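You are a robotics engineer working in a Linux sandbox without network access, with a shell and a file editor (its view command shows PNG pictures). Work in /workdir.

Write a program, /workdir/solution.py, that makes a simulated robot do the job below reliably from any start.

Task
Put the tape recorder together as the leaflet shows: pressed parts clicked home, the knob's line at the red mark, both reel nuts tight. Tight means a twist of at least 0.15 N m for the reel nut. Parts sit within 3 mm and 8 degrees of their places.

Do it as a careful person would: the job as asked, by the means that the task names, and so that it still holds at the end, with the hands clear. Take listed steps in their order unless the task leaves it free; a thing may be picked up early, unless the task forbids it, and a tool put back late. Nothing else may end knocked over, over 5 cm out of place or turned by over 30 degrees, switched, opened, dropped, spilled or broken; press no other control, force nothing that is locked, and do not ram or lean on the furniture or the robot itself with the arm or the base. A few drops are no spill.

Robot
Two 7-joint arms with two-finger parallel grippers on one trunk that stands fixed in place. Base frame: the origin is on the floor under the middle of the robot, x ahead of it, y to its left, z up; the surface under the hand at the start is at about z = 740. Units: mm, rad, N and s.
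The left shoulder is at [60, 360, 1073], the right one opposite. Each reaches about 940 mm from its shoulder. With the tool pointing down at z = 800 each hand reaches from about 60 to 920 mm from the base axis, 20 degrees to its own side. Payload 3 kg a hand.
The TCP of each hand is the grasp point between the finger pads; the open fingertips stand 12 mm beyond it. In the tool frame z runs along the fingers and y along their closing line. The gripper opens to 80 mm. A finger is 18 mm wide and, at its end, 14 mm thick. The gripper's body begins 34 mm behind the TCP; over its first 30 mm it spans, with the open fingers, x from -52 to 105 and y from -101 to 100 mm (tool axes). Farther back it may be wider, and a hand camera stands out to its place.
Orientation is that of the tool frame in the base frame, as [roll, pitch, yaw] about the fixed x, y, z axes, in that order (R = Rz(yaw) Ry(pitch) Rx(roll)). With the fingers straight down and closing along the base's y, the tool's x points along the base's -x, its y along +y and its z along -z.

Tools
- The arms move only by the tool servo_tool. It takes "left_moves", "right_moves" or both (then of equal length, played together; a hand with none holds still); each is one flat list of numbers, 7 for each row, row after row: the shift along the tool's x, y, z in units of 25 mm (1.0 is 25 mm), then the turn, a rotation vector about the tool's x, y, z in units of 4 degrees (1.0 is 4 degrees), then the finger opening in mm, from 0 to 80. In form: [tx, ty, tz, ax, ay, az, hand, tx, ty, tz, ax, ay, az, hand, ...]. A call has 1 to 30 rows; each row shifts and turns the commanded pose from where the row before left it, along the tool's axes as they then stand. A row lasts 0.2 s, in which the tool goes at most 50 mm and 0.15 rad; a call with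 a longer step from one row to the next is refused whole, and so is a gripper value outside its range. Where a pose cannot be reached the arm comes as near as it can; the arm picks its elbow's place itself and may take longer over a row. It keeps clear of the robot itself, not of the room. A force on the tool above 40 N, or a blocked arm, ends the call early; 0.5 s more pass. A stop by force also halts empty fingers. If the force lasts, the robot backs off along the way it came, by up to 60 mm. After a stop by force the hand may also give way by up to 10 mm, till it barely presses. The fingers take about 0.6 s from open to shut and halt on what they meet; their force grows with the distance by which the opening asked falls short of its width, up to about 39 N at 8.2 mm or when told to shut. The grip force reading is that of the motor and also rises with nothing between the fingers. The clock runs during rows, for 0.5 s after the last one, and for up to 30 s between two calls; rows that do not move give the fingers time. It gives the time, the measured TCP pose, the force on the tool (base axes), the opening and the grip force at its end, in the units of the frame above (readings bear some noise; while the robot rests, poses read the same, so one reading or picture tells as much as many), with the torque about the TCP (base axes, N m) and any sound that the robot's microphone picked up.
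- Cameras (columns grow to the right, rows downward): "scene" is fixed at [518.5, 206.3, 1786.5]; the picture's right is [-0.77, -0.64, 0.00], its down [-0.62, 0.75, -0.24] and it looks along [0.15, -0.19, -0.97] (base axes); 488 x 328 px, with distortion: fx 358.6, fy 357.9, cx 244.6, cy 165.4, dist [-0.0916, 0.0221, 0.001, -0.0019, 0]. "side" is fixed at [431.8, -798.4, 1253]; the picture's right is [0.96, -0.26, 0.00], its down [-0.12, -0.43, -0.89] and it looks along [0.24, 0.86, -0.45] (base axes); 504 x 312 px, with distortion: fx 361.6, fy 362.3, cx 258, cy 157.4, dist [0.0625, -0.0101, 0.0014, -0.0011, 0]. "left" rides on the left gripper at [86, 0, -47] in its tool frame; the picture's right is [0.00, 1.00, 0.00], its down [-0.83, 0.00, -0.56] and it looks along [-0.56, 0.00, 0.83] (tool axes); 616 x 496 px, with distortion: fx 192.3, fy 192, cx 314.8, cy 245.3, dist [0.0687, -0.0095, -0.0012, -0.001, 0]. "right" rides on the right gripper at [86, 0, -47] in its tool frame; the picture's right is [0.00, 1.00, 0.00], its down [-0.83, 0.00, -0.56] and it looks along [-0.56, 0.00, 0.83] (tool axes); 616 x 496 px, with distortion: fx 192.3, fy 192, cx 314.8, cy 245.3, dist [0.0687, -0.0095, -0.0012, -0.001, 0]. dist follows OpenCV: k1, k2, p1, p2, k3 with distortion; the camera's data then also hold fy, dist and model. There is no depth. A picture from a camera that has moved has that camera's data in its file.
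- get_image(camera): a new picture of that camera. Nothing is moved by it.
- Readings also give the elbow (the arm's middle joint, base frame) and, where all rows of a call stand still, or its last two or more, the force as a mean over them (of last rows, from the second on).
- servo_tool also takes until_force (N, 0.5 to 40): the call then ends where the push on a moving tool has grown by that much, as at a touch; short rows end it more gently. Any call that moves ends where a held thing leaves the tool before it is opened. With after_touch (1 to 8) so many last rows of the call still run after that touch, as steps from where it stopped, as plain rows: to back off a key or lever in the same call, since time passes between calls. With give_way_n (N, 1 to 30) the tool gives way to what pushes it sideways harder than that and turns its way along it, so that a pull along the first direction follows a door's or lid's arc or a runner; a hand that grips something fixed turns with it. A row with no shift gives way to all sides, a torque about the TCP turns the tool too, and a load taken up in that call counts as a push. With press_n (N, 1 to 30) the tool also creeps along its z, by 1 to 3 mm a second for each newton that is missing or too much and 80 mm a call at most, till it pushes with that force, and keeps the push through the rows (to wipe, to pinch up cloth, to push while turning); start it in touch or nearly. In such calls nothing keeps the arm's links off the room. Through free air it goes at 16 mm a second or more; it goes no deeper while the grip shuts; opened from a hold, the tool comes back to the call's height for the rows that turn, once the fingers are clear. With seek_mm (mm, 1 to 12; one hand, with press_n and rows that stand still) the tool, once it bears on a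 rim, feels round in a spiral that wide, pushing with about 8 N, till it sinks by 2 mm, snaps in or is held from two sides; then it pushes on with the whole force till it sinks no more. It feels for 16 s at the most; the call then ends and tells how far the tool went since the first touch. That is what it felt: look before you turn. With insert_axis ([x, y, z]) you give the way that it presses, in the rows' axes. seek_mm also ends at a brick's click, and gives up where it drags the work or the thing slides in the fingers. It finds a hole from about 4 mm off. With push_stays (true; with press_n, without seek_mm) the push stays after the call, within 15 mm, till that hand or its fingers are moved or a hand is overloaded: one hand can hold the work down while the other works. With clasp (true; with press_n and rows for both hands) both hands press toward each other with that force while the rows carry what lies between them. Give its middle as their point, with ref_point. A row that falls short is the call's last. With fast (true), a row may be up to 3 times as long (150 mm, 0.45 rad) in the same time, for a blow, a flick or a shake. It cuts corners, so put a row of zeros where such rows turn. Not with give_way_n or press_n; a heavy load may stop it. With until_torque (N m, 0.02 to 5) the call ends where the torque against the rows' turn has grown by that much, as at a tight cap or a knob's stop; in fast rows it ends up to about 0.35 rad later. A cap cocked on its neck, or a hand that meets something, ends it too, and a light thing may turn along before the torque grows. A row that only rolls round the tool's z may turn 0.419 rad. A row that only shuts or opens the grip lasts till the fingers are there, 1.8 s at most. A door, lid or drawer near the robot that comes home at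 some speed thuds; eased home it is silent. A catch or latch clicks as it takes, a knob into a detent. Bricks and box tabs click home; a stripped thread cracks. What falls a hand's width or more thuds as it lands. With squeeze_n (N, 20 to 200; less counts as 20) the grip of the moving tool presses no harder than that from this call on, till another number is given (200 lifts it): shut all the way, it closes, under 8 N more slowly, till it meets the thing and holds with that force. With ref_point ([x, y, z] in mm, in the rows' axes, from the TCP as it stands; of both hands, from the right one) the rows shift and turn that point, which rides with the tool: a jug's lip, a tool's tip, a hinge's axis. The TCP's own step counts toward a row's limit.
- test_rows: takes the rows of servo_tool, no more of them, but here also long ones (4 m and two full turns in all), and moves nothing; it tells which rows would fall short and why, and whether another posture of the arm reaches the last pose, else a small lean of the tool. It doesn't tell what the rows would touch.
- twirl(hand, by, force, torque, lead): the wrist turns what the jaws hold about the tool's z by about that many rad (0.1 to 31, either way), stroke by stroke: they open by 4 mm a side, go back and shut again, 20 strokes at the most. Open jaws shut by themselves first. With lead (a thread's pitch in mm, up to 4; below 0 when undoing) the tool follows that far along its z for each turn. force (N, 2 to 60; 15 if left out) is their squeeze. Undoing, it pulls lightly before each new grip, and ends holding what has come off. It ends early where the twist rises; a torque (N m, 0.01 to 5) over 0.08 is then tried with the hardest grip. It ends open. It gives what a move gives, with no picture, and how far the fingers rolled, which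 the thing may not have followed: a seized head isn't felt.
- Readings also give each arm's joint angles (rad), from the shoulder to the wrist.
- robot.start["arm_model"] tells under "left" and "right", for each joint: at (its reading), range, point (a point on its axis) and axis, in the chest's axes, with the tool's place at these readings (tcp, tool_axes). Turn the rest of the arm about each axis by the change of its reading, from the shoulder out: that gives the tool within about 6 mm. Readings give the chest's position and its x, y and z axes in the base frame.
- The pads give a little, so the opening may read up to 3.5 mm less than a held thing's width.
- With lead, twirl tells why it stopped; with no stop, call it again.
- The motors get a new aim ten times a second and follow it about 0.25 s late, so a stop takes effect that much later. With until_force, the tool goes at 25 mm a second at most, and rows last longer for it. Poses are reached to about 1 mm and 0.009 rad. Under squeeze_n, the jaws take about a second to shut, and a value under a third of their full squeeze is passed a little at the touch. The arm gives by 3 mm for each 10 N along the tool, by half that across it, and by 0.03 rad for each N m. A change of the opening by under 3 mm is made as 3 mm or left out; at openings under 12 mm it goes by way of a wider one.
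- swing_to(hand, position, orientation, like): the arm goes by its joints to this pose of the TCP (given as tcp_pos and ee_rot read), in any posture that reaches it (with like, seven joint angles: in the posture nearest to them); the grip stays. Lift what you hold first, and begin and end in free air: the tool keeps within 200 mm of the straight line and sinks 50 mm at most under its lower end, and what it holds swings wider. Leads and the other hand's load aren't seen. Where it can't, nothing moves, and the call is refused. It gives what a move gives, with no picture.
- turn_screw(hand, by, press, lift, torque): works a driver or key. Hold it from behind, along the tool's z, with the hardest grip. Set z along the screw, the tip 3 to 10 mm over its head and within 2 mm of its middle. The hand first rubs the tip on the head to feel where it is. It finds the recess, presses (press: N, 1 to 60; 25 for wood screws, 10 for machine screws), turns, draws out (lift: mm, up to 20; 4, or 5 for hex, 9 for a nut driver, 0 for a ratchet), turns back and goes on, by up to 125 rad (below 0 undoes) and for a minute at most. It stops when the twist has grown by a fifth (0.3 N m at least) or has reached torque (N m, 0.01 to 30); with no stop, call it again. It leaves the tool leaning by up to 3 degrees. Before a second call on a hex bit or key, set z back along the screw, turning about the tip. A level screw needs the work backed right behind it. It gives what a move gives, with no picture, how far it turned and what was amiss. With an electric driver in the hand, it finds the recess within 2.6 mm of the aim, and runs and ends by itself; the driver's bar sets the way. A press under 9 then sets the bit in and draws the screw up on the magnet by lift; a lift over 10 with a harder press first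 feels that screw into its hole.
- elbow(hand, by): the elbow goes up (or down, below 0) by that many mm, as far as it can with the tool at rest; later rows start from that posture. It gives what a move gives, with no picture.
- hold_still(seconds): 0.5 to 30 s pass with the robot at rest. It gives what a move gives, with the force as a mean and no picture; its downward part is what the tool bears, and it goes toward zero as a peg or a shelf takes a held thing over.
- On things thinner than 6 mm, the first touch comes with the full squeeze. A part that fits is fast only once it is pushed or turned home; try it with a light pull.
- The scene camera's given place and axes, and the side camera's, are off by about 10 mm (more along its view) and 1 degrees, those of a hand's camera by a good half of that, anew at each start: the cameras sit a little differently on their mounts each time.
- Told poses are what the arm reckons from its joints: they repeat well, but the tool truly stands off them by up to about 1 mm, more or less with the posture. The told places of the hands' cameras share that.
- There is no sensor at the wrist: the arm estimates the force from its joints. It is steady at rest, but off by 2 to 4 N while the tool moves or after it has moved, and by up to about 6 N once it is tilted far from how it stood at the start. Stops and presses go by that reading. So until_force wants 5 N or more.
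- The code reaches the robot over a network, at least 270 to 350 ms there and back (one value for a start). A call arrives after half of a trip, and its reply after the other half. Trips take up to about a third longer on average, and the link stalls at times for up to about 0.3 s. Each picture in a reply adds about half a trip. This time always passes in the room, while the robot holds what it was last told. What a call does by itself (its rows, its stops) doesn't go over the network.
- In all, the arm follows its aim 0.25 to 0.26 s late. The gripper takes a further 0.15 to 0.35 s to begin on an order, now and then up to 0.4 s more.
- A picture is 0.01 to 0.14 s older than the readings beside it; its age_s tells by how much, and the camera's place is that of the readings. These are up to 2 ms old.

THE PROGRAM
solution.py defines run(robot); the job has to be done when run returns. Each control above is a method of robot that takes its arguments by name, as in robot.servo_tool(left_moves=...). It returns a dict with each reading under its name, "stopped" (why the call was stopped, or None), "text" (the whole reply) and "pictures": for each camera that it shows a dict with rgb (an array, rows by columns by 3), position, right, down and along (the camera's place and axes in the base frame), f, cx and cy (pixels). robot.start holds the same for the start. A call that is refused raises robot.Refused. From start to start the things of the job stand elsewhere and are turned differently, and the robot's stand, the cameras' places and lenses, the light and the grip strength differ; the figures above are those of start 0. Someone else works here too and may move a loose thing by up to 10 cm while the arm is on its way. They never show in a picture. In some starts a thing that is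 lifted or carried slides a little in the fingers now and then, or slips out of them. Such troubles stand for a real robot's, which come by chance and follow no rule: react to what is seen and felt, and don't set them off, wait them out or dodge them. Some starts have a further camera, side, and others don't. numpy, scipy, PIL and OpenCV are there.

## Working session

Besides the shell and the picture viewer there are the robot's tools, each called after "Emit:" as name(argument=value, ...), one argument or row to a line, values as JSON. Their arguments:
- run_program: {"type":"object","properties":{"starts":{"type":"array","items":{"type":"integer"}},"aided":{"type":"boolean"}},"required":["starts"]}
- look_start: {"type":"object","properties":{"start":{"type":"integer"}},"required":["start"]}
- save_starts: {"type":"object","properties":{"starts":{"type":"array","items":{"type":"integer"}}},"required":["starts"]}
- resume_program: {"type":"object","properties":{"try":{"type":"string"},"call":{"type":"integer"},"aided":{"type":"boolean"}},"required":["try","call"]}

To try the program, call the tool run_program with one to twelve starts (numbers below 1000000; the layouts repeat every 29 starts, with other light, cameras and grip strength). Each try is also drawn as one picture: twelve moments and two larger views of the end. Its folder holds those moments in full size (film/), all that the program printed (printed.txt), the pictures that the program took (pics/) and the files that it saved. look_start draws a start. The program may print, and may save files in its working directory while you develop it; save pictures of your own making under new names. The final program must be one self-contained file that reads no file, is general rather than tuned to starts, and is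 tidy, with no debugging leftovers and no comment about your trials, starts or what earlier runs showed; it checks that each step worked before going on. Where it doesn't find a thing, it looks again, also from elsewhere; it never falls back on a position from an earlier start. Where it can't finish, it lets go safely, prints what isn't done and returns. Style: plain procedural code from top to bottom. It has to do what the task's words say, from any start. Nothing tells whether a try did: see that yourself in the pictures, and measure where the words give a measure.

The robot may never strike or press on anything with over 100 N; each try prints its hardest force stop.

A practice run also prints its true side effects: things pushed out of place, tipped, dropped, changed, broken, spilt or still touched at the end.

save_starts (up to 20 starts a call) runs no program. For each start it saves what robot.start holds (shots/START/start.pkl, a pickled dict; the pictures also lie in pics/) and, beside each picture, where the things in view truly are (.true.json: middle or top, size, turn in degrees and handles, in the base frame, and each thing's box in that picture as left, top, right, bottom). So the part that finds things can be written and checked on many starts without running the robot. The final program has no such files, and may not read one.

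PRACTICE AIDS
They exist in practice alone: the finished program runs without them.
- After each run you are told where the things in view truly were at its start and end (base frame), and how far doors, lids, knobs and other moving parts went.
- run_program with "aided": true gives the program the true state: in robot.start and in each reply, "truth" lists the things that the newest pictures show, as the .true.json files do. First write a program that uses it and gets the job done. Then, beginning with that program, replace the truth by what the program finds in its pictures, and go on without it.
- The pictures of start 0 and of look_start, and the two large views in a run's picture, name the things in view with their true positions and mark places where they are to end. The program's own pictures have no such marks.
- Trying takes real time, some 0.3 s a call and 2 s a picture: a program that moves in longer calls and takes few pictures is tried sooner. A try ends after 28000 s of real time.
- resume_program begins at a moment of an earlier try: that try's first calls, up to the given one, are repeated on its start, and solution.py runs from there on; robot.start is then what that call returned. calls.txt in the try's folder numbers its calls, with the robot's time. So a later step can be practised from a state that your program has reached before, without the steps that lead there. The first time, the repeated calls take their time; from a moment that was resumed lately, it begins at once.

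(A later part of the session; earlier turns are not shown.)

```bash
cd /workdir && sed -n 1,330p src/f_job.py
```

```text
# ---------------------------------------------------------------- the job

SURVEY = ((620, 230, 960, 0), (690, 175, 945, 65), (750, 230, 950, 0), (750, 200, 940, -60), (720, 135, 930, -115), (690, 230, 940, -170))
SECOND_SURVEY = ((660, 160, 990, 30), (680, 320, 950, 0), (790, 300, 950, -30), (770, 180, 980, -90), (640, 260, 960, -150))
NUT_LEAD = 1.25
NUT_TORQUE = 0.25  # N m
NUT_TRAVEL = 38  # rad from the thread's start to the reel


def leaflet():
    """The steps in their order: where a part goes, its heading against u, the height of its seat and of what it slides onto."""
    def site(kind, uv, seat, entry, turn=0, click=False):
        return dict(kind=kind, uv=uv, seat=DECK_Z + seat, entry=DECK_Z + entry, turn=turn, click=click)

    return [site('head block', BLOCK_SITE, 0, 8.5, click=True),
            site('speed knob', KNOB_SHAFT, 1.5, 12, turn=90, click=True),
            site('head cover', COVER_SITE, 0, 19, click=True),
            site('pinch roller', PINCH_POST, 0, 22),
            *(site('guide roller', post, 0, 22) for post in GUIDE_POSTS),
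            *(site('roller cap', post, 14.3, 22, click=True) for post in (PINCH_POST, *GUIDE_POSTS)),
            *(site('reel platter', spindle, 0, 32) for spindle in SPINDLES),
            site('full reel', SPINDLES[0], 10, 32, turn=92),  # the nuts will drag the reels back by 2 degrees
            site('empty reel', SPINDLES[1], 10, 32, turn=92),
            *(site('reel nut', spindle, 21.5, 32) for spindle in SPINDLES)]


def deck_goal():
    """Where the deck has to stand for the arms to reach all its sites from straight above."""
    goal = np.array([max(S['edge'] + 160, 680), S['deck'][1], wrap(90, S['deck'][2], 180)])
    sites = np.array([site['uv'] for site in S['sites']])
    while goal[0] > S['edge'] + 125 and np.min([np.linalg.norm(from_deck(goal, sites) - SHOULDER[h][:2], axis=1) for h in HANDS], 0).max() > 775:
        goal[0] -= 5
    return goal


def in_lane(part, goal):
    radius = KINDS[part['kind']][2] / 2
    swept = min(deck_gap(S['deck'] + share * (goal - S['deck']), part['pose'][:2]) for share in np.linspace(0.1, 1, 10))
    return swept < radius + 8 or part['kind'] not in REELS and deck_gap(goal, part['pose'][:2]) < 56


def give_sites():
    """Pairs like parts and like sites from left to right."""
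    for kind in KINDS:
        parts = sorted((p for p in S['parts'] if p['kind'] == kind), key=lambda p: p['pose'][1])
        sites = sorted((s for s in S['sites'] if s['kind'] == kind), key=lambda s: from_deck(S['deck'], s['uv'])[1])
        for part, site in zip(parts, sites):
            part['site'], site['part'] = site, part


def look_round(stations, middle_y):
    """Both hands take pictures from mirrored stations (x, y from the middle, z, yaw)."""
    views = {hand: [] for hand in HANDS}
    for x, y, z, yaw in stations:
        goals = {hand: (within_reach(hand, (x, middle_y + SIDE[hand] * y, z), 0, 0, 5), SIDE[hand] * yaw, 0) for hand in HANDS}
        if not travel_both(goals, 80):
            raise RuntimeError('the arms were stopped while looking round')
        for hand in HANDS:
            views[hand].append(look(hand))
    return views


def find_deck():
    """Finds the deck, and from it the true seat and the colour cast of each hand's camera."""
    start = S['robot'].start
    rough = search_deck([make_view(c, p, start) for c, p in start['pictures'].items() if c != 'side'])
    if rough is None:
        rough = search_deck(sum(look_round([(700, 200, 1100, 0), (700, 200, 1100, -60)], 0).values(), []))
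    if rough is None:
        raise RuntimeError('the deck is not in sight')
    for stations in (SURVEY, SECOND_SURVEY):
        views = look_round(stations, rough[1])
        guesses = {hand: search_deck(views[hand]) for hand in HANDS}
        if any(guess is None for guess in guesses.values()):
            continue
        fits = {hand: calibrate(hand, [(views[hand], guesses[hand])], (18, 8, 3, 2)) for hand in HANDS}
        left, right = (fits[hand][0][0] for hand in HANDS)
        if max(error for _, error in fits.values()) < 0.5 and np.linalg.norm(left[:2] - right[:2]) < 6:
            S['deck'] = face_deck(views['left'] + views['right'], left)
            S['survey'] = {hand: (views[hand], fits[hand][0][0]) for hand in HANDS}
            for hand in HANDS:
                balance_white(hand, *S['survey'][hand])
            return views['left'] + views['right']
    raise RuntimeError('the deck could not be measured')


def find_parts(views):
    for attempt in range(2):
        S['parts'], y = [], S['deck'][1]
        for kind, (number, *_) in KINDS.items():
            found = find_kind(kind, views, (480, y - 440), (1000, y + 440), S['parts'], number)
            S['parts'] += [dict(kind=kind, pose=pose, floor=TABLE_Z, lean=0) for score, pose in found if score > 0.3]
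            note('found', kind, [(round(s, 2), p.round(1)) for s, p in found])
        if len(S['parts']) == len(S['sites']):
            return views
        if attempt == 0:
            views = views + sum(look_round(SECOND_SURVEY, y).values(), [])
    raise RuntimeError('not all parts were found')


def confirm(part, view):
    """Refines a part's pose if a close view shows it about where it is thought to be."""
    kind, pose, floor = part['kind'], part['pose'], part['floor']
    seen, support = fit_outline(kind, [view], pose, floor, (6, 3, 2), part['lean'])
    keyed = support > 0.55 and kind in PERIOD and not part['lean']
    turn = wrap((seen[2] if kind in BOXES else read_heading(kind, [view], seen, floor)) - pose[2], 0, PERIOD[kind]) if keyed else 0
    note('confirm', kind, round(support, 2), (seen - pose)[:2].round(1), round(turn, 1), truth_error(part, np.r_[seen[:2], pose[2] + turn]))
    if support < 0.55 or kind in REELS and abs(turn) > 9:
        return False
    part['pose'] = np.r_[seen[:2], pose[2] + (0 if kind in REELS else turn)]  # a reel's spokes are read better from above
    return True


def look_over(hand, xy, yaw, z=900):
    """A picture with the camera about over a place, as far as the arm reaches."""
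    yaw = middle_yaw(hand, xy) + np.clip(wrap(yaw - middle_yaw(hand, xy)), -140, 140)
    travel(hand, within_reach(hand, at_height(xy + 50 * heading(yaw), z), yaw, 0, 3), yaw, 0, 80)
    return look(hand)


def nearer_hand(xy):
    return min(HANDS, key=lambda hand: np.linalg.norm(xy - SHOULDER[hand][:2]))


def look_close(part, xy, floor, yaws, beyond=50):
    """A picture of a place from as low as there is room for, with one of these yaws and the TCP so far beyond the place."""
    points, first = obstacles(xy, [part]), nearer_hand(xy)
    for hand in (first, HANDS[first == 'left']):
        for z in np.arange(floor + 55, 925, 15):
            for yaw in yaws:
                place = at_height(xy + beyond * heading(yaw), z)
                rating = rate_pose(hand, points, place, yaw, 0, 80)
                if rating and rating[1] > 15 and travel(hand, place, rating[0], 0, 80):
                    return look(hand)
    return look_over(first, xy, yaws[0])


def places_near(part, views, span):
    """The likeliest places of a part within a span of its last one, best first, as (score, rough pose, floor)."""
    others = [p for p in S['parts'] if p is not part]
    low, high = (np.clip(part['pose'][:2] + by, (S['edge'], -650), (1020, 650)) for by in (-span, span))
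    places = [(*place, floor) for floor in {TABLE_Z, DECK_Z, part['site']['seat']}
              for place in likely_places(part['kind'], views, low, high, others, floor, 2)]
    return sorted(places, key=lambda place: -place[0])[:4]


def examine(part, rough, floor):
    """Looks closely at a place; if the part is there, takes down how it stands."""
    kind, xy = part['kind'], rough[:2]
    middle = middle_yaw(nearer_hand(xy), xy)
    if kind in REELS:
        views = [look_over(nearer_hand(xy), xy, middle + turn, floor + 130) for turn in (60, -60)]
    else:
        views = [look_close(part, xy, floor, middle + side * np.array([60, 90, 120])) for side in (1, -1)]
    doubt = 0.06 * part.get('misfits', 0) - (0 if part.get('fell') else 0.15)  # how much less likely it is to be upright
    support, pose, lean = max(read_stances(kind, views, rough, floor), key=lambda stance: stance[0] - doubt * (stance[2] == 0))
    note('examined', kind, round(support, 2), pose, floor, lean, truth_error(part, pose))
    if support < (0.55 if floor == TABLE_Z else 0.6):
        return False
    if lean == 90 and kind in HOLLOW:
        view = look_close(part, pose[:2], floor, pose[2] + np.array([90, -90]), -10)
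        lean = 90 if turned(view['told'][:2] - pose[:2], -pose[2])[1] > 0 else -90
        lean *= 1 if underside_shows(kind, [view], pose, floor, lean) else -1
    part.update(pose=pose, floor=floor, lean=lean, unmoved=np.linalg.norm(pose[:2] - part['pose'][:2]) < 3)
    part['fell'] = part.get('fell') or lean != 0
    return True


def find_again(part):
    """Looks for a part that is no longer where it was: round that place first, then all over the table and the deck."""
    xy = part['pose'][:2]
    hand = nearer_hand(xy)
    views = [look_over(hand, xy, middle_yaw(hand, xy) + turn, 930) for turn in (60, -60)]
    for span in (220, 700):
        if span > 220:
            views += sum(look_round(SECOND_SURVEY, S['deck'][1]).values(), [])
        places = places_near(part, views, span)
        note('places', part['kind'], [(round(s, 2), p.round(), f) for s, p, f in places])
        if any(examine(part, rough, floor) for _, rough, floor in places):
            return
    raise RuntimeError(f"the {part['kind']} is lost")


def is_held(hold):
    return grip_width(hold['hand']) > 3


def back_out(hold, by=30):
    hand = hold['hand']
    ease_off(hand)
    set_grip(hand, hold['opening'])
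    S['held'] = None
    go(hand, S['aim'][hand]['place'] + [0, 0, by], step=12)
    correct_aim(hand, 0.3)


def grasp(part, hold):
    """Comes down on a part from just above it and shuts the fingers; tells whether they hold it."""
    hand = hold['hand']
    place = at_height(part['pose'][:2] + turned(hold['offset'], part['pose'][2]), hold['place'][2])
    go(hand, place + [0, 0, 26], wrap(part['pose'][2] + hold['turn'] + hold['skew'], S['aim'][hand]['yaw']))
    if lower(hand, place[2] + 1.5, 10):
        settle(hand, place[:2])
        lower(hand, place[2] + S['aim'][hand]['place'][2] - tcp(hand)[2], 10)
    if tcp(hand)[2] < place[2] + 2.5:
        width = set_grip(hand, 0)
        if is_held(hold) and abs(width - hold['width']) < (6 if hold['skew'] else 3.2):
            hold.update(rise=tcp(hand)[2] - part['floor'], start=part['pose'][:2], start_yaw=S['aim'][hand]['yaw'], floor=part['floor'])
            S['held'] = part, hold
            note('took', part['kind'], 'miss', (tcp(hand) - place).round(1), 'w', grip_width(hand))
            return True
    note('pick failed', part['kind'], tcp(hand), grip_width(hand))
    part.setdefault('failed', []).append((hand, hold['yaw']))
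    back_out(hold)
    return False


def pick_up(part, hold):
    """Takes a part as planned, after a last look; tells whether it is in the hand."""
    hand, planned = hold['hand'], part['pose'].copy()
    if not travel(hand, hold['place'] + [0, 0, 28], hold['yaw'], hold['pitch'], hold['opening']):
        part.setdefault('failed', []).append((hand, hold['yaw']))
        return False
    unmoved = part.pop('unmoved', False)  # found at the same place from above: a poor close view needn't stop the pick
    if not confirm(part, look(hand)) and not unmoved:
        find_again(part)
        return False
    turn = part['pose'][2] - planned[2]
    if part['kind'] == 'speed knob' and not part['lean']:
        hold['turn'], hold['end_yaw'], turn = hold['turn'] - turn, hold['end_yaw'] - turn, 0
    if np.linalg.norm(part['pose'][:2] - planned[:2]) > 5 or abs(turn) > 6 or abs(hold['end_yaw'] - middle_yaw(hand, hold['end'])) > 160:
        return False
    return grasp(part, hold)


def still_held(part, hold):
    """Whether the part is still in the hand; one that has slipped out is looked for."""
    hand = hold['hand']
    if is_held(hold):
        return True
    note('LOST', part['kind'], tcp(hand), grip_width(hand), S['now']['stopped'])
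    S['held'] = None
    correct_aim(hand, 1)
    part.update(pose=np.r_[tcp(hand)[:2] - turned(hold['offset'], S['aim'][hand]['yaw'] - hold['turn']), 0], fell=True)
    find_again(part)
    return False


def carry(part, hold, xy, yaw, pitch, bottom):
    """Brings the held part over a place; tells whether it is still in the hand there."""
    hand = hold['hand']
    place = at_height(xy + turned(hold['offset'], yaw - hold['turn']), bottom + hold['rise'])
    height = max(carry_height(part, hold, place, yaw, pitch), place[2])
    for _ in range(2):
        if travel(hand, place, yaw, pitch, height=height, step=36) or not is_held(hold):
            return still_held(part, hold)
        height += 30
    raise RuntimeError(f"the arm was stopped with the {part['kind']} in the hand")


def bottom_of(hold):
    return tcp(hold['hand'])[2] - hold['rise']


def put_down(part, hold, xy, yaw, pitch, floor=TABLE_Z):
    hand, tips = hold['hand'], pitch != hold['pitch']
    if tips:
        hold['rise'] = grip_rise(pitch)
    if not carry(part, hold, xy, yaw, pitch, floor + (18 if tips else 10)):
        return
    lower(hand, floor + hold['rise'] - 0.3, 6, 2)
    if bottom_of(hold) > floor + 2 and not pitch:
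        press(hand, 6)
    part.update(pose=np.r_[xy, yaw - hold['turn']], floor=floor)
    note('put', part['kind'], round(bottom_of(hold) - floor, 1))
    back_out(hold)
    if part['lean'] or not confirm(part, look(hand)):
        find_again(part)


def put_back():
    """Sets down what the hand holds at the place that it was taken from."""
    part, hold = S['held']
    hand = hold['hand']
    ease_off(hand)
    go(hand, S['aim'][hand]['place'] + [0, 0, 24], step=4)
    correct_aim(hand, 1)
    put_down(part, hold, hold['start'], hold['start_yaw'], hold['pitch'], hold['floor'])


def shift(part, decks):
    """Moves a part to a free spot from which it can be mounted, or tips a fallen one towards upright."""
    hold = part['lean'] and plan_righting(part, decks) or plan_shift(part, part['site'], decks)
    if not hold:
        raise RuntimeError(f"there is no room to take or to put down the {part['kind']}")
    note('shift', part['kind'], hold['hand'], part['pose'].round(), part['lean'], hold['end'], 'yaw', round(hold['yaw']), round(hold['end_yaw']), hold['pitch'], hold['end_pitch'], round(hold['room']))
    if pick_up(part, hold):
        put_down(part, hold, hold['end'], hold['end_yaw'], hold['end_pitch'])


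def clear_lane(goal):
    for _ in range(40):
        lane = [part for part in S['parts'] if part['floor'] == TABLE_Z and in_lane(part, goal)]
        if lane:
            shift(max(lane, key=lambda part: KINDS[part['kind']][2]), [S['deck'], goal])
            continue
        views = sum(look_round([(640, 170, 930, 0)], S['deck'][1]).values(), [])
        near = [p for p in S['parts'] if p['floor'] == TABLE_Z and p['pose'][0] < goal[0] + 20 and deck_gap(goal, p['pose'][:2]) < 130]
        for part in near:
            if not any(score > 0.3 for score, _ in find_kind(part['kind'], views, part['pose'][:2] - 6, part['pose'][:2] + 6, [])):
                note('lane check', part['kind'])
                find_again(part)
        if not any(in_lane(part, goal) for part in near):
            return
    raise RuntimeError('the table in front of the deck could not be cleared')


def deck_stands(view, deck):
    """Whether the plate's edges that the view should show are where they should be."""
    edges = plate_edges(view, deck, 8)
    off = np.abs(edge_errors(view, edges, deck, None) / edges[:, 5]) > 2
    note('deck check', [(int((edges[:, 3] == axis).sum()), int(off[edges[:, 3] == axis].sum())) for axis in (0, 1)])
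    return len(edges) > 15 and all(np.sum(off[edges[:, 3] == axis] - 0.7) < 5 for axis in (0, 1))


def follow_deck(views, guess):
    """Measures the deck where it is thought to be, or else looks for it anew; the parts on it go along."""
    deck = fit_deck(views, guess, (24, 12, 5, 2))
```

```bash
cd /workdir && sed -n 331,800p src/f_job.py
```

```text
    if deck is None or not all(deck_stands(view, deck) for view in views):
        views = sum(look_round(SURVEY[:3], guess[1]).values(), [])
        rough = search_deck(views)
        deck = None if rough is None else fit_deck(views, np.r_[rough[:2], wrap(rough[2], guess[2], 180)], (12, 5, 2))
    if deck is None:
        raise RuntimeError('the deck is lost')
    for part in S['parts']:
        if part['floor'] > TABLE_Z:
            part['pose'] = np.r_[from_deck(deck, to_deck(S['deck'], part['pose'][:2])), part['pose'][2] + deck[2] - S['deck'][2]]
    S['deck'] = deck


def pull_deck(end):
    """Both hands take the deck by its two nearer posts, ease its weight and draw it to a nearby pose."""
    deck, goals = S['deck'], {}
    posts = np.array(GUIDE_POSTS if heading(deck[2] + 90)[0] > 0 else SPINDLES[::-1], float)
    for hand, xy in zip(HANDS, from_deck(deck, posts)):
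        yaw, place = -60 * SIDE[hand], at_height(xy, DECK_Z + 17)
        pitch = next((p for p in (0, 10, 18, 26, 34) if spare_reach(hand, place, tool_axes(yaw, p)) > 0), None)
        if pitch is None:
            raise RuntimeError('the deck is out of reach')
        goals[hand] = (place + [0, 0, 34], yaw, pitch)
    travel_both(goals, 26)
    down = all(deck_stands(look(hand), deck) for hand in HANDS)
    down = down and play({hand: rows_to(hand, goals[hand][0] - [0, 0, 34], step=5) for hand in HANDS}, until_force=10)
    if down:
        play({hand: rows_to(hand, S['aim'][hand]['place'], grip=0) + still_rows(hand, 7) for hand in HANDS})
    if down and all(3 < grip_width(hand) < 10 for hand in HANDS):
        count = int(np.linalg.norm(end[:2] - deck[:2]) / 4) + 2
        play({hand: rows_to(hand, S['aim'][hand]['place'] + [0, 0, 4], count=2)
              + rows_to(hand, S['aim'][hand]['place'] + at_height(from_deck(end, uv) - from_deck(deck, uv), 0), count=count)
              + rows_to(hand, S['aim'][hand]['place'] - [0, 0, 4], count=2) for hand, uv in zip(HANDS, posts)})
        moved = np.mean([tcp(hand)[:2] - goals[hand][0][:2] for hand in HANDS], 0)
        deck = deck + (end - deck) * np.linalg.norm(moved) / np.linalg.norm(end[:2] - deck[:2])
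    play({hand: rows_to(hand, S['aim'][hand]['place'], grip=26) + still_rows(hand, 5) for hand in HANDS})
    play({hand: rows_to(hand, at_height(S['aim'][hand]['place'][:2], 930), step=20) + still_rows(hand) for hand in HANDS})
    for hand in HANDS:
        correct_aim(hand, 0.3)
    follow_deck([look(hand) for hand in HANDS], deck)
    note('pulled', deck.round(1), S['deck'])


def bring_deck_near():
    for _ in range(8):
        goal = deck_goal()
        way = S['deck'][0] - goal[0]
        if way < 8:
            return
        clear_lane(goal)
        pull_deck(S['deck'] + (goal - S['deck']) / np.ceil(way / 105))
    raise RuntimeError('the deck could not be drawn near enough')


def measure_deck():
    """Each hand measures the deck from where it will work, since the two arms reckon places a little differently."""
    for hand in HANDS:
        xy = S['deck'][:2] + [-30, 30 * SIDE[hand]]
        views = [look_over(hand, xy, middle_yaw(hand, xy) + turn, 915) for turn in (135, 45, -45, -135)]
        follow_deck(views, S['deck'])
        poses, error = calibrate(hand, [(views, S['deck']), S['survey'][hand]], (6, 3, 2))
        note('deck', hand, poses[0].round(2), round(error, 2), S['mount'][hand].round(2))
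        if error > 0.5:
            raise RuntimeError('the deck could not be measured')
        S['decks'][hand] = poses[0]
    S['deck'] = (S['decks']['left'] + S['decks']['right']) / 2


def aim_at_site(site, hold):
    """Brings the held part right over its site."""
    hand, deck = hold['hand'], S['decks'][hold['hand']]
    angle = hold['end_heading'] + deck[2] - S['deck'][2]
    place = at_height(from_deck(deck, site['uv']) + turned(hold['offset'], angle), site['entry'] + 4 + hold['rise'])
    go(hand, at_height(place[:2], S['aim'][hand]['place'][2]), wrap(angle + hold['turn'], S['aim'][hand]['yaw']))
    go(hand, place, step=4, until_force=12)
    settle(hand, place[:2])
    note('aimed', site['kind'], (tcp(hand) - place).round(1))


def slide_on(site, hold):
    """Lowers the part onto its site, feels for the hole if it bears on a rim, and presses it home if it clicks."""
    hand, seat = hold['hand'], site['seat']
    low = seat + (4.5 if site['click'] else 7)
    lower(hand, seat - 2 + hold['rise'], 6, 1.5)
    note('touch', site['kind'], round(bottom_of(hold) - seat, 1), S['now'][hand + '_force'])
    clicked = 'snap' in S['now']['text']
    if bottom_of(hold) > seat + 2:
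        clicked |= press(hand, 8)
    if bottom_of(hold) > low and not clicked and is_held(hold):
        clicked = press(hand, 9, seek_mm=5)
    for force in (14, 20, 26, 30, 30) if site['click'] else ():
        if not clicked and is_held(hold) and (bottom_of(hold) < low or force < 25):
            clicked = press(hand, force)
    note('pressed', site['kind'], round(bottom_of(hold) - seat, 1), clicked)
    return is_held(hold) and (clicked if site['click'] else bottom_of(hold) < low)


def thread_reel(site, hold):
    """A reel held by its rim tips over under a push, so it feels for its spindle with light touches, most likely places first."""
    hand = hold['hand']
    middle, z = tcp(hand)[:2], S['aim'][hand]['place'][2]
    offsets = 1.7 * grid((-2, -2), (2, 2), 1).reshape(-1, 2) @ [[1, 0], [0.5, 0.87]]
    for offset in sorted(offsets, key=lambda o: np.hypot(*(o * [1, 1.4])))[:19]:
        xy = middle + turned(offset, S['aim'][hand]['yaw'])
        go(hand, at_height(xy, z))
        settle(hand, xy)
        lower(hand, site['seat'] - 1 + hold['rise'], 6, 1.5)
        note('peck', offset, round(site['entry'] - bottom_of(hold), 1))
        if bottom_of(hold) < site['entry'] - 7 or not is_held(hold):
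            lower(hand, site['seat'] - 1 + hold['rise'], 6, 1.5)
            return is_held(hold)
        go(hand, at_height(S['aim'][hand]['place'][:2], z), step=4)
    return False


def run_down(hand, site):
    """Twirls the nut till it stops at the torque with all its turns made; tells whether it did."""
    place, rolled, early = tcp(hand), 0, 0
    for _ in range(12):
        by = -2 if early == 2 else 14 if rolled < NUT_TRAVEL else 6  # a nut that jams early is backed off a little
        S['now'] = S['robot'].twirl(hand=hand, by=by, force=15, lead=NUT_LEAD if by > 0 else -NUT_LEAD,
                                    torque=NUT_TORQUE if rolled < NUT_TRAVEL else 0.8 * NUT_TORQUE)
        trace({hand: []}, {})
        correct_aim(hand, 1)
        S['aim'][hand]['grip'] = grip_width(hand)
        rolled += np.copysign(S['now']['fingers rolled'], by)
        stopped = by > 0 and 'rose to the torque' in S['now']['text']
        note('twirl', round(tcp(hand)[2] - GRIP_RISE - site['seat'], 1), round(rolled, 1), stopped)
        yaw = middle_yaw(hand, place) + np.clip(S['aim'][hand]['yaw'] - middle_yaw(hand, place), -110, 110)
        go(hand, at_height(place[:2], max(place[2] - NUT_LEAD * rolled / (2 * np.pi), site['seat'] + GRIP_RISE + 1)), yaw)
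        if stopped and rolled > NUT_TRAVEL - 2.5:
            return True
        early = early + 1 if stopped else 0
    return False


def screw_on(site, hold):
    """Sets the nut on its spindle and turns it down till it is tight; tells whether it is."""
    hand = hold['hand']
    lower(hand, site['seat'] + hold['rise'], 6, 1.5)
    note('touch', site['kind'], round(bottom_of(hold) - site['seat'], 1), S['now'][hand + '_force'])
    if bottom_of(hold) > site['entry'] - 1.5:
        press(hand, 6)
    if bottom_of(hold) > site['entry'] - 1.5:
        press(hand, 9, seek_mm=5)
        ease_off(hand)
    if bottom_of(hold) > site['entry'] - 1.5 or not is_held(hold):
        return False
    S['held'] = None
    if not run_down(hand, site):
        return False
    set_grip(hand, 0)  # a last short turn with the whole grip, which slips before the thread can suffer
    go(hand, S['aim'][hand]['place'], S['aim'][hand]['yaw'] - 10)
    return is_held(hold)


def true_up(site, hold):
    """Turns the knob or a reel on its shaft till it points as the leaflet shows; tells whether it does."""
    part, hand = site['part'], hold['hand']
    for _ in range(4):
        if part['kind'] in REELS:
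            view = look_over(hand, part['pose'][:2], S['aim'][hand]['yaw'], 940)
            part['pose'][2] = wrap(spoke_heading(part['kind'], [view], part['pose'][:2], part['floor']), hold['end_heading'], 120)
        error = wrap(part['pose'][2] - hold['end_heading'])
        note('true up', part['kind'], round(error, 1), truth_error(part, part['pose']))
        if abs(error) < 3.5:
            return True
        hold.update(best_take(part, [hand]) or {})
        travel(hand, hold['place'] + [0, 0, 28], hold['yaw'], 0, hold['opening'])
        if grasp(part, hold):
            yaws, z = S['aim'][hand]['yaw'] - np.linspace(0, error, 2 + int(abs(error) / 3))[1:], S['aim'][hand]['place'][2]
            play({hand: sum((rows_to(hand, at_height(hold['end'] + turned(hold['offset'], yaw - hold['turn']), z), yaw) for yaw in yaws), [])})
            part['pose'][2] -= error
            back_out(hold, 36)
        if part['kind'] not in REELS:
            confirm(part, look(hand))
    return False


def is_seated(site, hand):
    """Whether a close view, or else two from above, show the part on its site."""
    part, xy = site['part'], site['part']['pose'][:2]
    for attempt in range(2):
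        views = [look_over(hand, xy, middle_yaw(hand, xy) + turn, 930) for turn in (60, -60)] if attempt else [look(hand)]
        pose, support = fit_outline(part['kind'], views, part['pose'], site['seat'])
        note('seated', part['kind'], round(support, 2), pose[:2] - xy, truth_error(part, pose))
        if support > 0.55 and np.linalg.norm(pose[:2] - xy) < 3:
            return True
    return False


def mount(site):
    """One try at a step of the leaflet; tells whether the part is now on its site."""
    part, kind = site['part'], site['kind']
    site['over'] = [p for p in S['parts'] if p['floor'] > TABLE_Z and p['kind'] == 'head block' and kind == 'head cover']
    hold = None if part['lean'] else plan_mount(part, site)
    if hold is None:
        shift(part, [S['deck']])
        return False
    hand = hold['hand']
    note('mount', kind, hand, part['pose'].round(), 'yaw', round(hold['yaw']), round(hold['end_yaw']), round(hold['room']))
    if not (pick_up(part, hold) and carry(part, hold, hold['end'], hold['end_yaw'], 0, site['entry'] + 14)):
        return False
    done = deck_stands(look(hand), S['decks'][hand])
    in_hand(part, hold)
    if done:
        aim_at_site(site, hold)
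        done = is_held(hold) and (screw_on if kind == 'reel nut' else thread_reel if kind in REELS else slide_on)(site, hold)
    if not done:
        if S['held'] is None:
            raise RuntimeError(f'the {kind} did not get tight')
        if still_held(part, hold):
            put_back()
            part['misfits'] = part.get('misfits', 0) + 1
            find_again(part)
            measure_deck()
        return False
    part.update(pose=np.r_[hold['end'], hold['end_heading']], floor=site['seat'])
    back_out(hold, 36)
    if not (site['click'] or kind == 'reel nut' or is_seated(site, hand)):
        find_again(part)
        return False
    if kind == 'speed knob':
        confirm(part, look(hand))
    if kind in ('speed knob', *REELS) and not true_up(site, hold):
        raise RuntimeError(f'the {kind} could not be turned to its mark')
    return True


def assemble():
    for site in S['sites']:
        if not site.get('done'):
            keep()
            site['done'] = any(mount(site) for _ in range(10))
        if not site['done']:
            raise RuntimeError(f"the {site['kind']} could not be mounted")


def withdraw():
    """Lets go of what is still held, back at its place or else right below the hand, and draws both arms back."""
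    for step in ('put back', 'let go', *HANDS):
        try:
            if step == 'put back' and S['held']:
                put_back()
            elif step == 'let go' and S['held']:
                hold = S['held'][1]
                lower(hold['hand'], TABLE_Z + hold['rise'], 6)
                back_out(hold)
            elif step in HANDS:
                rest(step)
        except (RuntimeError, S['robot'].Refused) as trouble:
            print('While withdrawing:', trouble)


def run(robot):
    begin(robot)
    S['sites'] = leaflet()
    try:
        map_room(find_parts(find_deck()))
        give_sites()
        keep()
        bring_deck_near()
        measure_deck()
        assemble()
    except (RuntimeError, robot.Refused) as trouble:
        note('STOPPED', trouble)
        print('Stopped:', trouble)
    withdraw()
    missing = [site['kind'] for site in S['sites'] if not site.get('done')]
    print('Not done: ' + ', '.join(missing) if missing else 'The tape recorder is put together.')
```

```bash
cd /workdir && cat dev/trace.py dev/x_drop.py dev/off.py dev/v13.py dev/v15.py dev/st2.py dev/dry.py dev/lg.sh; ls runs
```

```text
# ---- development only
import pickle, time
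T0 = time.time()
LOG = open('log.txt', 'w'); np.set_printoptions(precision=2, suppress=True, linewidth=200)
def note(*a):
    print('%.0f' % S['now']['time'], *a, file=LOG, flush=True)
def trace(rows, options):
    r = S['now']; S['calls'] = S.get('calls', 0) + 1
    extra = [l for l in r['text'].split('\n') if not l.startswith(('time', 'left_', 'right_', 'chest', 'left joints', 'right joints', 'stops so', 'truth'))]
    print('   .', r['time'], options or '', *['%s p%s F%s w%s' % (h[0], r[h + '_tcp_pos'], r[h + '_force'], r[h + '_grip_width']) for h in rows], *extra, file=LOG, flush=True)
def look(hand):
    r = S['robot'].get_image(camera=hand); S['truth'] = r.get('truth'); S['npic'] = S.get('npic', 0) + 1
    v = make_view(hand, r['pictures'][hand], S['now'])
    with open('views.pkl', 'ab') as f:
        pickle.dump(dict(t=S['now']['time'], camera=hand, now={k: x for k, x in S['now'].items() if k.startswith(hand)}, truth=S['truth'], mount=dict(S['mount']), white=dict(S['white']), deck=S.get('deck'), decks=dict(S['decks'])), f)
    return v
def snapshot(hand):
    look(hand)
def truth_error(part, pose):
    ts = [t for t in S.get('truth') or [] if t['name'] == part['kind']]
    if not ts: return ''
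    t = min(ts, key=lambda t: np.hypot(*(pose[:2] - t['centre'][:2]))); k = part['kind']
    c = np.array(t['centre'][:2]) + (4.5 * heading(t['yaw'] + 90) if k == 'head block' else 0)
    a = wrap(pose[2] - t['yaw'] - (90 if k in ('speed knob', *REELS) else 0), 0, 120 if k in REELS else 180 if k == 'head cover' else 360) if k in PERIOD else 0
    return 'TRUTH err %s %.1f tilt %s z %s' % ((pose[:2] - c).round(1), a, t['tilt'], t['centre'][2])
def in_hand(part, hold):
    h = hold['hand']; a = S['aim'][h]['yaw'] - hold['turn']
    note('in hand', part['kind'], truth_error(part, np.r_[tcp(h)[:2] - turned(hold['offset'], a), a]), 'expected z', round(bottom_of(hold) + (9 if part['kind'] == 'head block' else KINDS[part['kind']][4] / 2), 1))
def keep():
    S['kept'] = S.get('kept', 0) + 1; note('real', round(time.time() - T0), 'cpu', round(time.process_time()), 'calls', S.get('calls'), 'pics', S.get('npic'))
    pickle.dump({k: v for k, v in S.items() if k not in ('robot', 'now', 'truth', 'survey')}, open('state%d.pkl' % S['kept'], 'wb')); note('keep', S['kept'])
_run = run
def run(robot):
    try:
        _run(robot)
    except Exception:
        import traceback; traceback.print_exc(file=LOG); LOG.flush(); print(traceback.format_exc()[-300:])
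RNG = np.random.default_rng(5)
def injecting():
    return S.get('inject')
_carry = carry
def carry(part, hold, xy, yaw, pitch, bottom):
    kind, hand = part['kind'], hold['hand']; n = part.get('drops', 0)
    to_site = bottom > DECK_Z + 15
    chance = 0 if not injecting() or kind in REELS or pitch or hold['pitch'] or n >= 1 + (kind == 'reel nut') else 1 if to_site and KINDS[kind][1] == 'plain' else 0.6 if to_site and hold['floor'] == TABLE_Z else 0.1
    if RNG.random() >= chance:
        return _carry(part, hold, xy, yaw, pitch, bottom)
    part['drops'] = n + 1
    place = at_height(xy + turned(hold['offset'], yaw - hold['turn']), bottom + hold['rise'])
    if np.linalg.norm(S['aim'][HANDS[hand == 'left']]['place'] - rest_place(HANDS[hand == 'left'])) > 30: rest(HANDS[hand == 'left'])
    start = S['aim'][hand]['place'].copy(); y0 = S['aim'][hand]['yaw']; height = max(carry_height(part, hold, place, yaw, pitch), place[2])
    share = RNG.uniform(0.7, 0.92) if KINDS[kind][1] == 'plain' and to_site else RNG.uniform(0.2, 0.9)
    rows = travel_rows(hand, at_height(start[:2] + share * (place - start)[:2], height), y0 + share * (yaw - y0), 0, height=height, step=36)[:-1]
    for r in rows[-2:]: r[6] = hold['opening']
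    S['aim'][hand]['grip'] = hold['opening']
    play({hand: rows + still_rows(hand, 2)}); set_grip(hand, 0); note('INJECTED', kind, tcp(hand), 'uv', to_deck(S['deck'], tcp(hand)[:2]).round())
    return still_held(part, hold)
_find_again = find_again
def find_again(part):
    kind, before = part['kind'], part['pose'][:2].copy(); ok = True
    try:
        _find_again(part)
    except RuntimeError:
        ok = False
    def free(t): return t['name'] == kind and not any(p is not part and p['kind'] == kind and np.hypot(*(p['pose'][:2] - t['centre'][:2])) < 6 for p in S['parts'])
    ts = [t for t in S['truth'] or [] if free(t)]
    if not ts and not ok:
        for hand in HANDS:
            look_over(hand, np.array([680, 150 * SIDE[hand] + S['deck'][1]]), 0, 1000); ts += [t for t in S['truth'] or [] if free(t)]
    if not ts:
        note('ORACLE none', kind, ok)
        if not ok: raise RuntimeError('lost')
        return
    t = ts[0]; floor = t['foot_top_z'][0]; floor = TABLE_Z if floor < 745 else DECK_Z if abs(floor - DECK_Z) < 2 else floor
    good = ok and np.hypot(*(part['pose'][:2] - t['centre'][:2])) < (7 if kind == 'head block' else 4) and abs(part['floor'] - floor) < 3 and (abs(abs(part['lean']) - t['tilt']) < 25 or kind not in HOLLOW and t['tilt'] > 160 and part['lean'] == 0)
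    note('ORACLE', 'good' if good else 'BAD', kind, 'truth', t['centre'], t['yaw'], t['tilt'], floor, 'mine', ok, part['pose'], part['lean'], part['floor'])
    if not good and injecting():
        rough = np.r_[t['centre'][:2], t['yaw']]; examine(part, rough, floor); lean = int(round(t['tilt'] / 90) * 90) % (360 if kind in HOLLOW else 180)
        if abs(part['lean']) != lean or np.hypot(*(part['pose'][:2] - rough[:2])) > 6:
            part.update(pose=true_pose(t) if lean == 0 else rough, floor=floor, lean=lean)
        part['unmoved'] = True
    elif not ok: raise RuntimeError('lost')
def true_pose(t):
    k = t['name']; c = np.array(t['centre'][:2], float) + (4.5 * heading(t['yaw'] + 90) if k == 'head block' else 0)
    return np.r_[c, t['yaw'] + (90 if k in ('speed knob', *REELS) else 0)]
_screw = screw_on
def screw_on(site, hold):
    if not injecting(): return _screw(site, hold)
    lower(hold['hand'], site['seat'] + hold['rise'], 6, 1.5); return True
_give = give_sites
def give_sites():
    _give(); S['inject'] = S['deck'][1] > INJECT_OVER and heading(S['deck'][2] + 90)[0] > 0; note('inject', S['inject'], S['deck'])
def assemble():
    for site in S['sites']:
        keep()
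        try:
            site['done'] = any(mount(site) for _ in range(10))
        except RuntimeError as e:
            note('SITE FAILED', site['kind'], e)
            if not injecting() or S['held']: raise
        if S['now']['time'] > 2100 and injecting(): return
INJECT_OVER = 999
import sys,glob,json,pickle,time,re
sys.path.insert(0,'/workdir/dev')
def source(*names):
    g={}
    exec(compile(''.join(open(f).read() for f in sorted(glob.glob('/workdir/src/[a-z]_*.py')) if not names or f.split('/')[-1][0] in names),'sol','exec'),g); return g
import numpy as np, cv2
from scipy.spatial.transform import Rotation
np.set_printoptions(precision=2,suppress=True,linewidth=200)
def picture(f):
    c=json.load(open(f[:-4]+'.json')); c['rgb']=cv2.imread(f)[:,:,::-1].copy(); return c
def truth(n):
    th={}
    for f in glob.glob(f'/workdir/shots/{n%29}/pics/*.true.json'):
        for t in json.load(open(f))['things']: th[(t['name'],tuple(t['centre']))]=t
    return list(th.values())
def survey_set(G,d):
    S=G['S']; log=pickle.load(open(d+'/log.pkl','rb')); S['mount']={h:np.zeros(6) for h in G['HANDS']}; S['shift']={}
    V={}; st=pickle.load(open(f"/workdir/shots/{d.split('start')[-1]}/start.pkl",'rb'))
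    for h in G['HANDS']:
        V[h]=[G['make_view'](h,picture(f),r) for f,r in zip(sorted(glob.glob(d+f'/pics/*_{h}.png')),[st]+[e['r1'] for e in log])]
    return V,truth(int(d.split('start')[-1]))
def calibrated(G,d):
    V,T=survey_set(G,d); mount,ds=pickle.load(open('/workdir/dev/cal017.pkl','rb'))[d]; G['S']['mount']=mount
    G['S']['cast']={h:np.zeros(3) for h in V}
    return V,T,ds
def calibrated(G,d):
    V,T=survey_set(G,d); mount,ds=pickle.load(open('/workdir/dev/cal017.pkl','rb'))[d]; S=G['S']; S['mount']=mount; S['white']={}
    for h in V: G['balance_white'](h,V[h],ds[h])
    S['deck']=G['face_deck'](V['left']+V['right'],(ds['left']+ds['right'])/2)
    return V,T,ds
def overlay(G,v,kind,pose,floor,half=40,z=4,reach=3,points=None):
    c=G['project'](v,np.r_[pose[:2],floor+8]); x0,y0=(c-half).astype(int)
    im=np.clip(v['rgb'][:,:,::-1]/150,0,1.7)**0.7*170; im=cv2.warpAffine(im.astype(np.uint8),np.float32([[z,0,-x0*z],[0,z,-y0*z]]),(int(2*half*z),int(2*half*z)),flags=cv2.INTER_CUBIC)
    e=G['outline_edges'](v,G['hull_points'](kind,0) if points is None else points,pose,floor,G['KINDS'][kind][1],reach)
    if e:
        for p,q,s in zip(G['project'](v,G['placed'](e[0],pose,floor)),e[1],e[3]):
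            cv2.circle(im,tuple(((p-[x0,y0])*z).round().astype(int)),1,(0,0,255),-1); cv2.circle(im,tuple(((q-[x0,y0])*z).round().astype(int)),1,(255,255,0) if s>.5 else (255,0,0),-1)
    return im
def sheet(ims,cols,f='/workdir/dev/m.png'):
    ims=list(ims)
    while len(ims)%cols: ims.append(ims[0]*0)
    cv2.imwrite(f,np.vstack([np.hstack(ims[i:i+cols]) for i in range(0,len(ims),cols)]))
def run_views(G,d):
    """views of a dev run, in order; each carries 'rec'"""
    recs=[]
    with open(d+'/views.pkl','rb') as f:
        while True:
            try: recs.append(pickle.load(f))
            except EOFError: break
    files=sorted([f for f in glob.glob(d+'/pics/*.png') if re.search(r'/(\d+)_(left|right)\.png$',f)],key=lambda f:int(f.split('/')[-1].split('_')[0]))
    files=files[len(files)-len(recs):]
    for r,f in zip(recs,files):
        assert r['camera'] in f.split('/')[-1],(f,r['camera']); r['file']=f
    return recs
def load_view(G,r):
    S=G['S']; S['mount']=dict(r['mount']); S['white']=dict(r['white']); S['deck']=r['deck']; S['decks']=r['decks']
    return G['make_view'](r['camera'],picture(r['file']),r['now'])
def true_pose(G,t):
    k=t['name']; c=np.array(t['centre'][:2],float)+(4.5*G['heading'](t['yaw']+90) if k=='head block' else 0)
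    return np.r_[c,t['yaw']+(90 if k in ('speed knob',*G['REELS']) else 0)]
from off import *
G=source(*'abcdef'); S=G['S']; G['note']=lambda *a:None
d='/workdir/runs/023_start8'; R=run_views(G,d)
for t,st,kind in ((1047,9,'roller cap'),(1102,10,'roller cap'),(1483,15,'reel nut'),(1680,16,'reel nut'),(1866,16,'reel nut')):
    s=pickle.load(open(d+'/state%d.pkl'%st,'rb')); S.update(s); i=max(k for k,r in enumerate(R) if r['t']<t+0.6); V=[load_view(G,r) for r in R[i-1:i+1]]
    site=[x for x in S['sites'] if not x.get('done') and x['kind']==kind][-1 if t in(1680,1866) else 0]; part=site['part']; part['pose'][:2]=(V[0]['tcp'][:2]+V[1]['tcp'][:2])/2
    t0=time.time(); print(t,[(round(a,2),b[:2],c) for a,b,c in G['places_near'](part,V,220)],time.time()-t0)
    if t==1102:
        for p,lean in (([712.7,298.8,124.6],90),([620.8,-59.3,62],-90)):
            part.update(pose=np.array(p),lean=lean); t0=time.time(); h=G['plan_righting'](part,[S['deck']]) or G['plan_shift'](part,site,[S['deck']]); print(h,time.time()-t0)
from off import *
G=source(*'abc'); S=G['S']; G['note']=lambda *a:None
d='/workdir/runs/025_start54'; R=run_views(G,d); s=pickle.load(open(d+'/state1.pkl','rb'))
for i,r in enumerate(R):
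    if r['camera']!='left' or 390<r['t']<435 or r['t']>452: continue
    v=load_view(G,r); S['mount']=dict(s['mount']); g=s['deck']; S['white']=s['white']; S['deck']=g
    E=G['plate_edges'](v,g,8); err=G['edge_errors'](v,E,g,None)
    out=[round(float(np.median(err[(E[:,3]==a)&(E[:,4]==b)])),1) if ((E[:,3]==a)&(E[:,4]==b)).sum()>8 else None for a in (0,1) for b in (-1,1)]
    ts=[t for t in r['truth'] if t['name'] in ('reel platter','pinch roller','guide roller','roller cap') and np.hypot(*(v['told'][:2]-t['centre'][:2]))<130]
    pe=[]
    for t in ts:
        p,sup=G['fit_outline'](t['name'],[v],np.r_[t['centre'][:2],0.],740,(6,3,2))
        if sup>0.6: pe.append(((p[:2]-t['centre'][:2])@v['tool'][:2,:2]).round(1))
    print(i,r['t'],v['tcp'].round(),round(G['bearing'](v['tool'][:,1])-90),np.round(r['now']['left_joint angles'],1),out,*pe)
from off import *
for d in sorted(sum([glob.glob('/workdir/runs/%s_*'%a) for a in sys.argv[1:]],[])):
    recs=[]
    with open(d+'/views.pkl','rb') as f:
        while True:
            try: recs.append(pickle.load(f))
            except EOFError: break
    o=[]
    for h in ('left','right'):
        Q=np.array([r['now'][h+'_joint angles'] for r in recs if r['camera']==h]); P=np.array([r['now'][h+'_tcp_pos'] for r in recs if r['camera']==h]); i=Q[:,1].argmin()
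        o.append('%s q1 %.1f..%.1f q3 %.1f..%.1f q2min %.2f at %s'%(h[0],Q[:,0].min(),Q[:,0].max(),Q[:,2].min(),Q[:,2].max(),Q[i,1],P[i].round()))
    print(d[14:],*o)
# pyflakes-like check: undefined names
import ast,builtins,sys
src=open('/workdir/solution.py').read(); t=ast.parse(src)
names={n.id for n in ast.walk(t) if isinstance(n,ast.Name) and isinstance(n.ctx,ast.Store)}|{n.name for n in ast.walk(t) if isinstance(n,ast.FunctionDef)}|{a.arg for n in ast.walk(t) if isinstance(n,ast.arguments) for a in n.args+n.kwonlyargs+[x for x in (n.vararg,n.kwarg) if x]}|{(a.asname or a.name) for n in ast.walk(t) if isinstance(n,(ast.Import,ast.ImportFrom)) for a in n.names}|set(dir(builtins))|{n.name for n in ast.walk(t) if isinstance(n,ast.ExceptHandler)}
used={n.id for n in ast.walk(t) if isinstance(n,ast.Name) and isinstance(n.ctx,ast.Load)}
print('undefined',used-names); print('unused',{n.name for n in t.body if isinstance(n,ast.FunctionDef)}|{x.id for n in t.body if isinstance(n,ast.Assign) for x in n.targets if isinstance(x,ast.Name)} and ({n.name for n in t.body if isinstance(n,ast.FunctionDef)}|{x.id for n in t.body if isinstance(n,ast.Assign) for x in n.targets if isinstance(x,ast.Name)})-used)
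#!/bin/sh
# usage: lg.sh run [from] [to] ; compact log
awk -v a=${2:-0} -v b=${3:-99999} '/^   \./{ if (/stopped|out of reach|heard/ && !/until_force|press_n/ && $2>=a && $2<=b) print; next} $1>=a && $1<=b' /workdir/runs/$1/log.txt | grep -v 'deck check\| real \| keep \| found \|underside\| aimed ' | sed 's/np.float[0-9]*//g; s/array//g; s/TRUTH err/E/; s/  */ /g' | cut -c1-${W:-150}
003_start0
004_start0
005_start0
006_start0
007_start0
008_start0
009_start0
010_start0
011_start0
012_start0
013_start0
014_start0
015_start0
016_start0
017_start1
017_start10
017_start19
017_start21
017_start22
017_start25
017_start26
017_start27
017_start3
017_start5
017_start7
017_start8
018_start1
018_start3
019_start1
019_start3
020_start5
021_start5
022_start15
022_start17
022_start2
022_start22
023_start0
023_start10
023_start7
023_start8
024_start0
024_start4
024_start6
024_start7
025_start38
025_start40
025_start41
025_start42
025_start43
025_start45
025_start47
025_start49
025_start52
025_start54
025_start55
025_start57
```

```bash
cd /workdir && for d in runs/02[2345]_*; do n=$(grep -c LOST $d/log.txt); if [ $n -gt 0 ]; then echo "== $d"; grep -B6 -A1 'LOST' $d/log.txt | grep -v 'INJECTED' | cut -c1-190 | grep -v 'deck check\|underside\|stances\|keep\|real' | head -40; fi; done 2>/dev/null | grep -A40 '== runs/025\|== runs/022' | head -150
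```

```text
== runs/025_start38
   . 79.5  l p[688.0, 46.8, 779.2] F[-0.7, -1.9, -1.2] w65.0
   . 81.7 {'until_force': 10} l p[688.4, 47.0, 755.1] F[0.2, -0.8, -0.5] w65.0
   . 82.8 {'until_force': 10} l p[688.5, 47.1, 752.9] F[0.2, -0.2, -1.0] w65.0
   . 84.6  l p[688.5, 47.1, 752.9] F[0.2, -0.3, -0.9] w52.4
85 took reel platter miss [ 0.   0.2 -0.8] w 52.4
   . 86.3  l p[688.1, 46.7, 839.0] F[-0.1, -2.9, -1.3] w0.0 stopped in row 5 (left hand): the held thing left the tool; the commanded pose is now the measured one
86 LOST reel platter [688.1  46.7 839. ] 0.0 stopped in row 5 (left hand): the held thing left the tool; the commanded pose is now the measured one
   . 88.3  l p[737.3, 36.6, 929.8] F[0.2, -1.4, 0.9] w80.1
--
   . 409.0 {'until_force': 10} l p[680.2, 221.8, 755.6] F[-1.2, -2.2, -0.5] w59.1
   . 410.0 {'until_force': 10} l p[680.0, 221.6, 754.4] F[-0.3, -1.9, -0.3] w59.1
   . 411.9  l p[680.0, 221.7, 754.2] F[-0.2, -1.8, -0.2] w47.6
412 took head block miss [-0.4 -0.1  0.5] w 47.6
   . 416.4  l p[667.3, 76.6, 862.9] F[-0.6, -2.6, 0.8] w27.2 stopped in row 19 (left hand): the held thing left the tool; the commanded pose is now the measured one
   . 420.6  l p[656.8, -36.8, 849.4] F[0.0, -1.9, -1.8] w0.0
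421 LOST head block [656.8 -36.8 849.4] 0.0 None
   . 424.4  l p[469.1, 399.9, 987.8] F[-2.3, -2.8, 0.2] w0.0
== runs/025_start43
   . 89.8  l p[627.2, 98.9, 755.6] F[0.4, 1.0, 1.4] w65.0
   . 90.9  l p[626.5, 97.8, 755.8] F[0.4, 1.6, 0.9] w65.0
   . 92.0 {'until_force': 10} l p[626.4, 98.1, 753.6] F[0.6, 3.1, 1.7] w65.0
   . 94.0  l p[626.4, 98.1, 753.6] F[0.6, 3.1, 1.8] w52.8
94 took reel platter miss [-0.2  0.1 -0.1] w 52.8
   . 96.0  l p[626.1, 140.0, 784.9] F[0.2, 1.5, -0.9] w0.0 stopped in row 5 (left hand): the held thing left the tool; the commanded pose is now the measured one
96 LOST reel platter [626.1 140.  784.9] 0.0 stopped in row 5 (left hand): the held thing left the tool; the commanded pose is now the measured one
   . 99.7  l p[676.3, 134.1, 929.2] F[0.2, 1.4, -0.3] w80.0
== runs/025_start52
   . 140.1  r p[657.1, 99.5, 755.7] F[1.0, -0.5, 2.3] w58.9
   . 141.2  r p[657.1, 99.6, 755.8] F[0.7, -0.8, 2.4] w58.9
   . 142.2 {'until_force': 10} r p[657.0, 99.5, 753.6] F[0.0, -0.1, 3.7] w58.9
   . 144.0  r p[657.0, 99.5, 753.4] F[0.5, 0.5, 3.1] w47.6
144 took head block miss [ 0.2 -0.3 -0.3] w 47.6
   . 145.6  r p[654.0, 88.8, 784.5] F[0.0, -0.3, 1.8] w0.0 stopped in row 4 (right hand): the held thing left the tool; the commanded pose is now the measured one
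146 LOST head block [654.   88.8 784.5] 0.0 stopped in row 4 (right hand): the held thing left the tool; the commanded pose is now the measured one
   . 150.2  r p[470.8, -399.9, 990.6] F[0.2, 0.2, 1.5] w0.0
--
   . 189.0 {'until_force': 10} r p[656.5, 100.2, 755.0] F[0.9, 0.1, 1.4] w59.2
   . 190.0 {'until_force': 10} r p[657.0, 100.1, 753.8] F[0.6, 0.3, 2.2] w59.2
   . 191.8  r p[656.9, 100.0, 753.7] F[0.6, 0.3, 2.3] w47.6
192 took head block miss [ 0.4 -0.   0. ] w 47.6
   . 194.4  r p[640.6, -12.3, 783.5] F[0.6, 1.5, 0.5] w8.1 stopped in row 9 (right hand): the held thing left the tool; the commanded pose is now the measured one
   . 198.1  r p[625.2, -109.5, 763.6] F[0.2, 0.1, 4.4] w0.0
198 LOST head block [ 625.2 -109.5  763.6] 0.0 None
   . 201.5  r p[593.0, -70.2, 929.8] F[1.2, 0.2, 0.8] w80.0
--
   . 815.1  r p[703.7, -109.5, 754.6] F[0.4, 1.1, 1.8] w65.0
   . 816.1 {'until_force': 10} r p[704.8, -110.1, 753.7] F[-0.4, 1.1, 1.8] w65.0
   . 818.1  r p[704.8, -110.0, 753.7] F[-0.3, 1.2, 1.8] w53.1
818 took reel platter miss [ 0.6 -0.1  0. ] w 53.1
   . 820.1  r p[703.9, -109.4, 869.1] F[0.8, -0.1, 0.6] w11.3 stopped in row 6 (right hand): the held thing left the tool; the commanded pose is now the measured one
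   . 823.2  r p[753.1, 20.9, 872.0] F[0.1, 0.5, 1.9] w0.0
823 LOST reel platter [753.1  20.9 872. ] 0.0 None
   . 827.3  r p[470.3, -399.8, 991.1] F[0.7, 0.1, 2.1] w0.0
```

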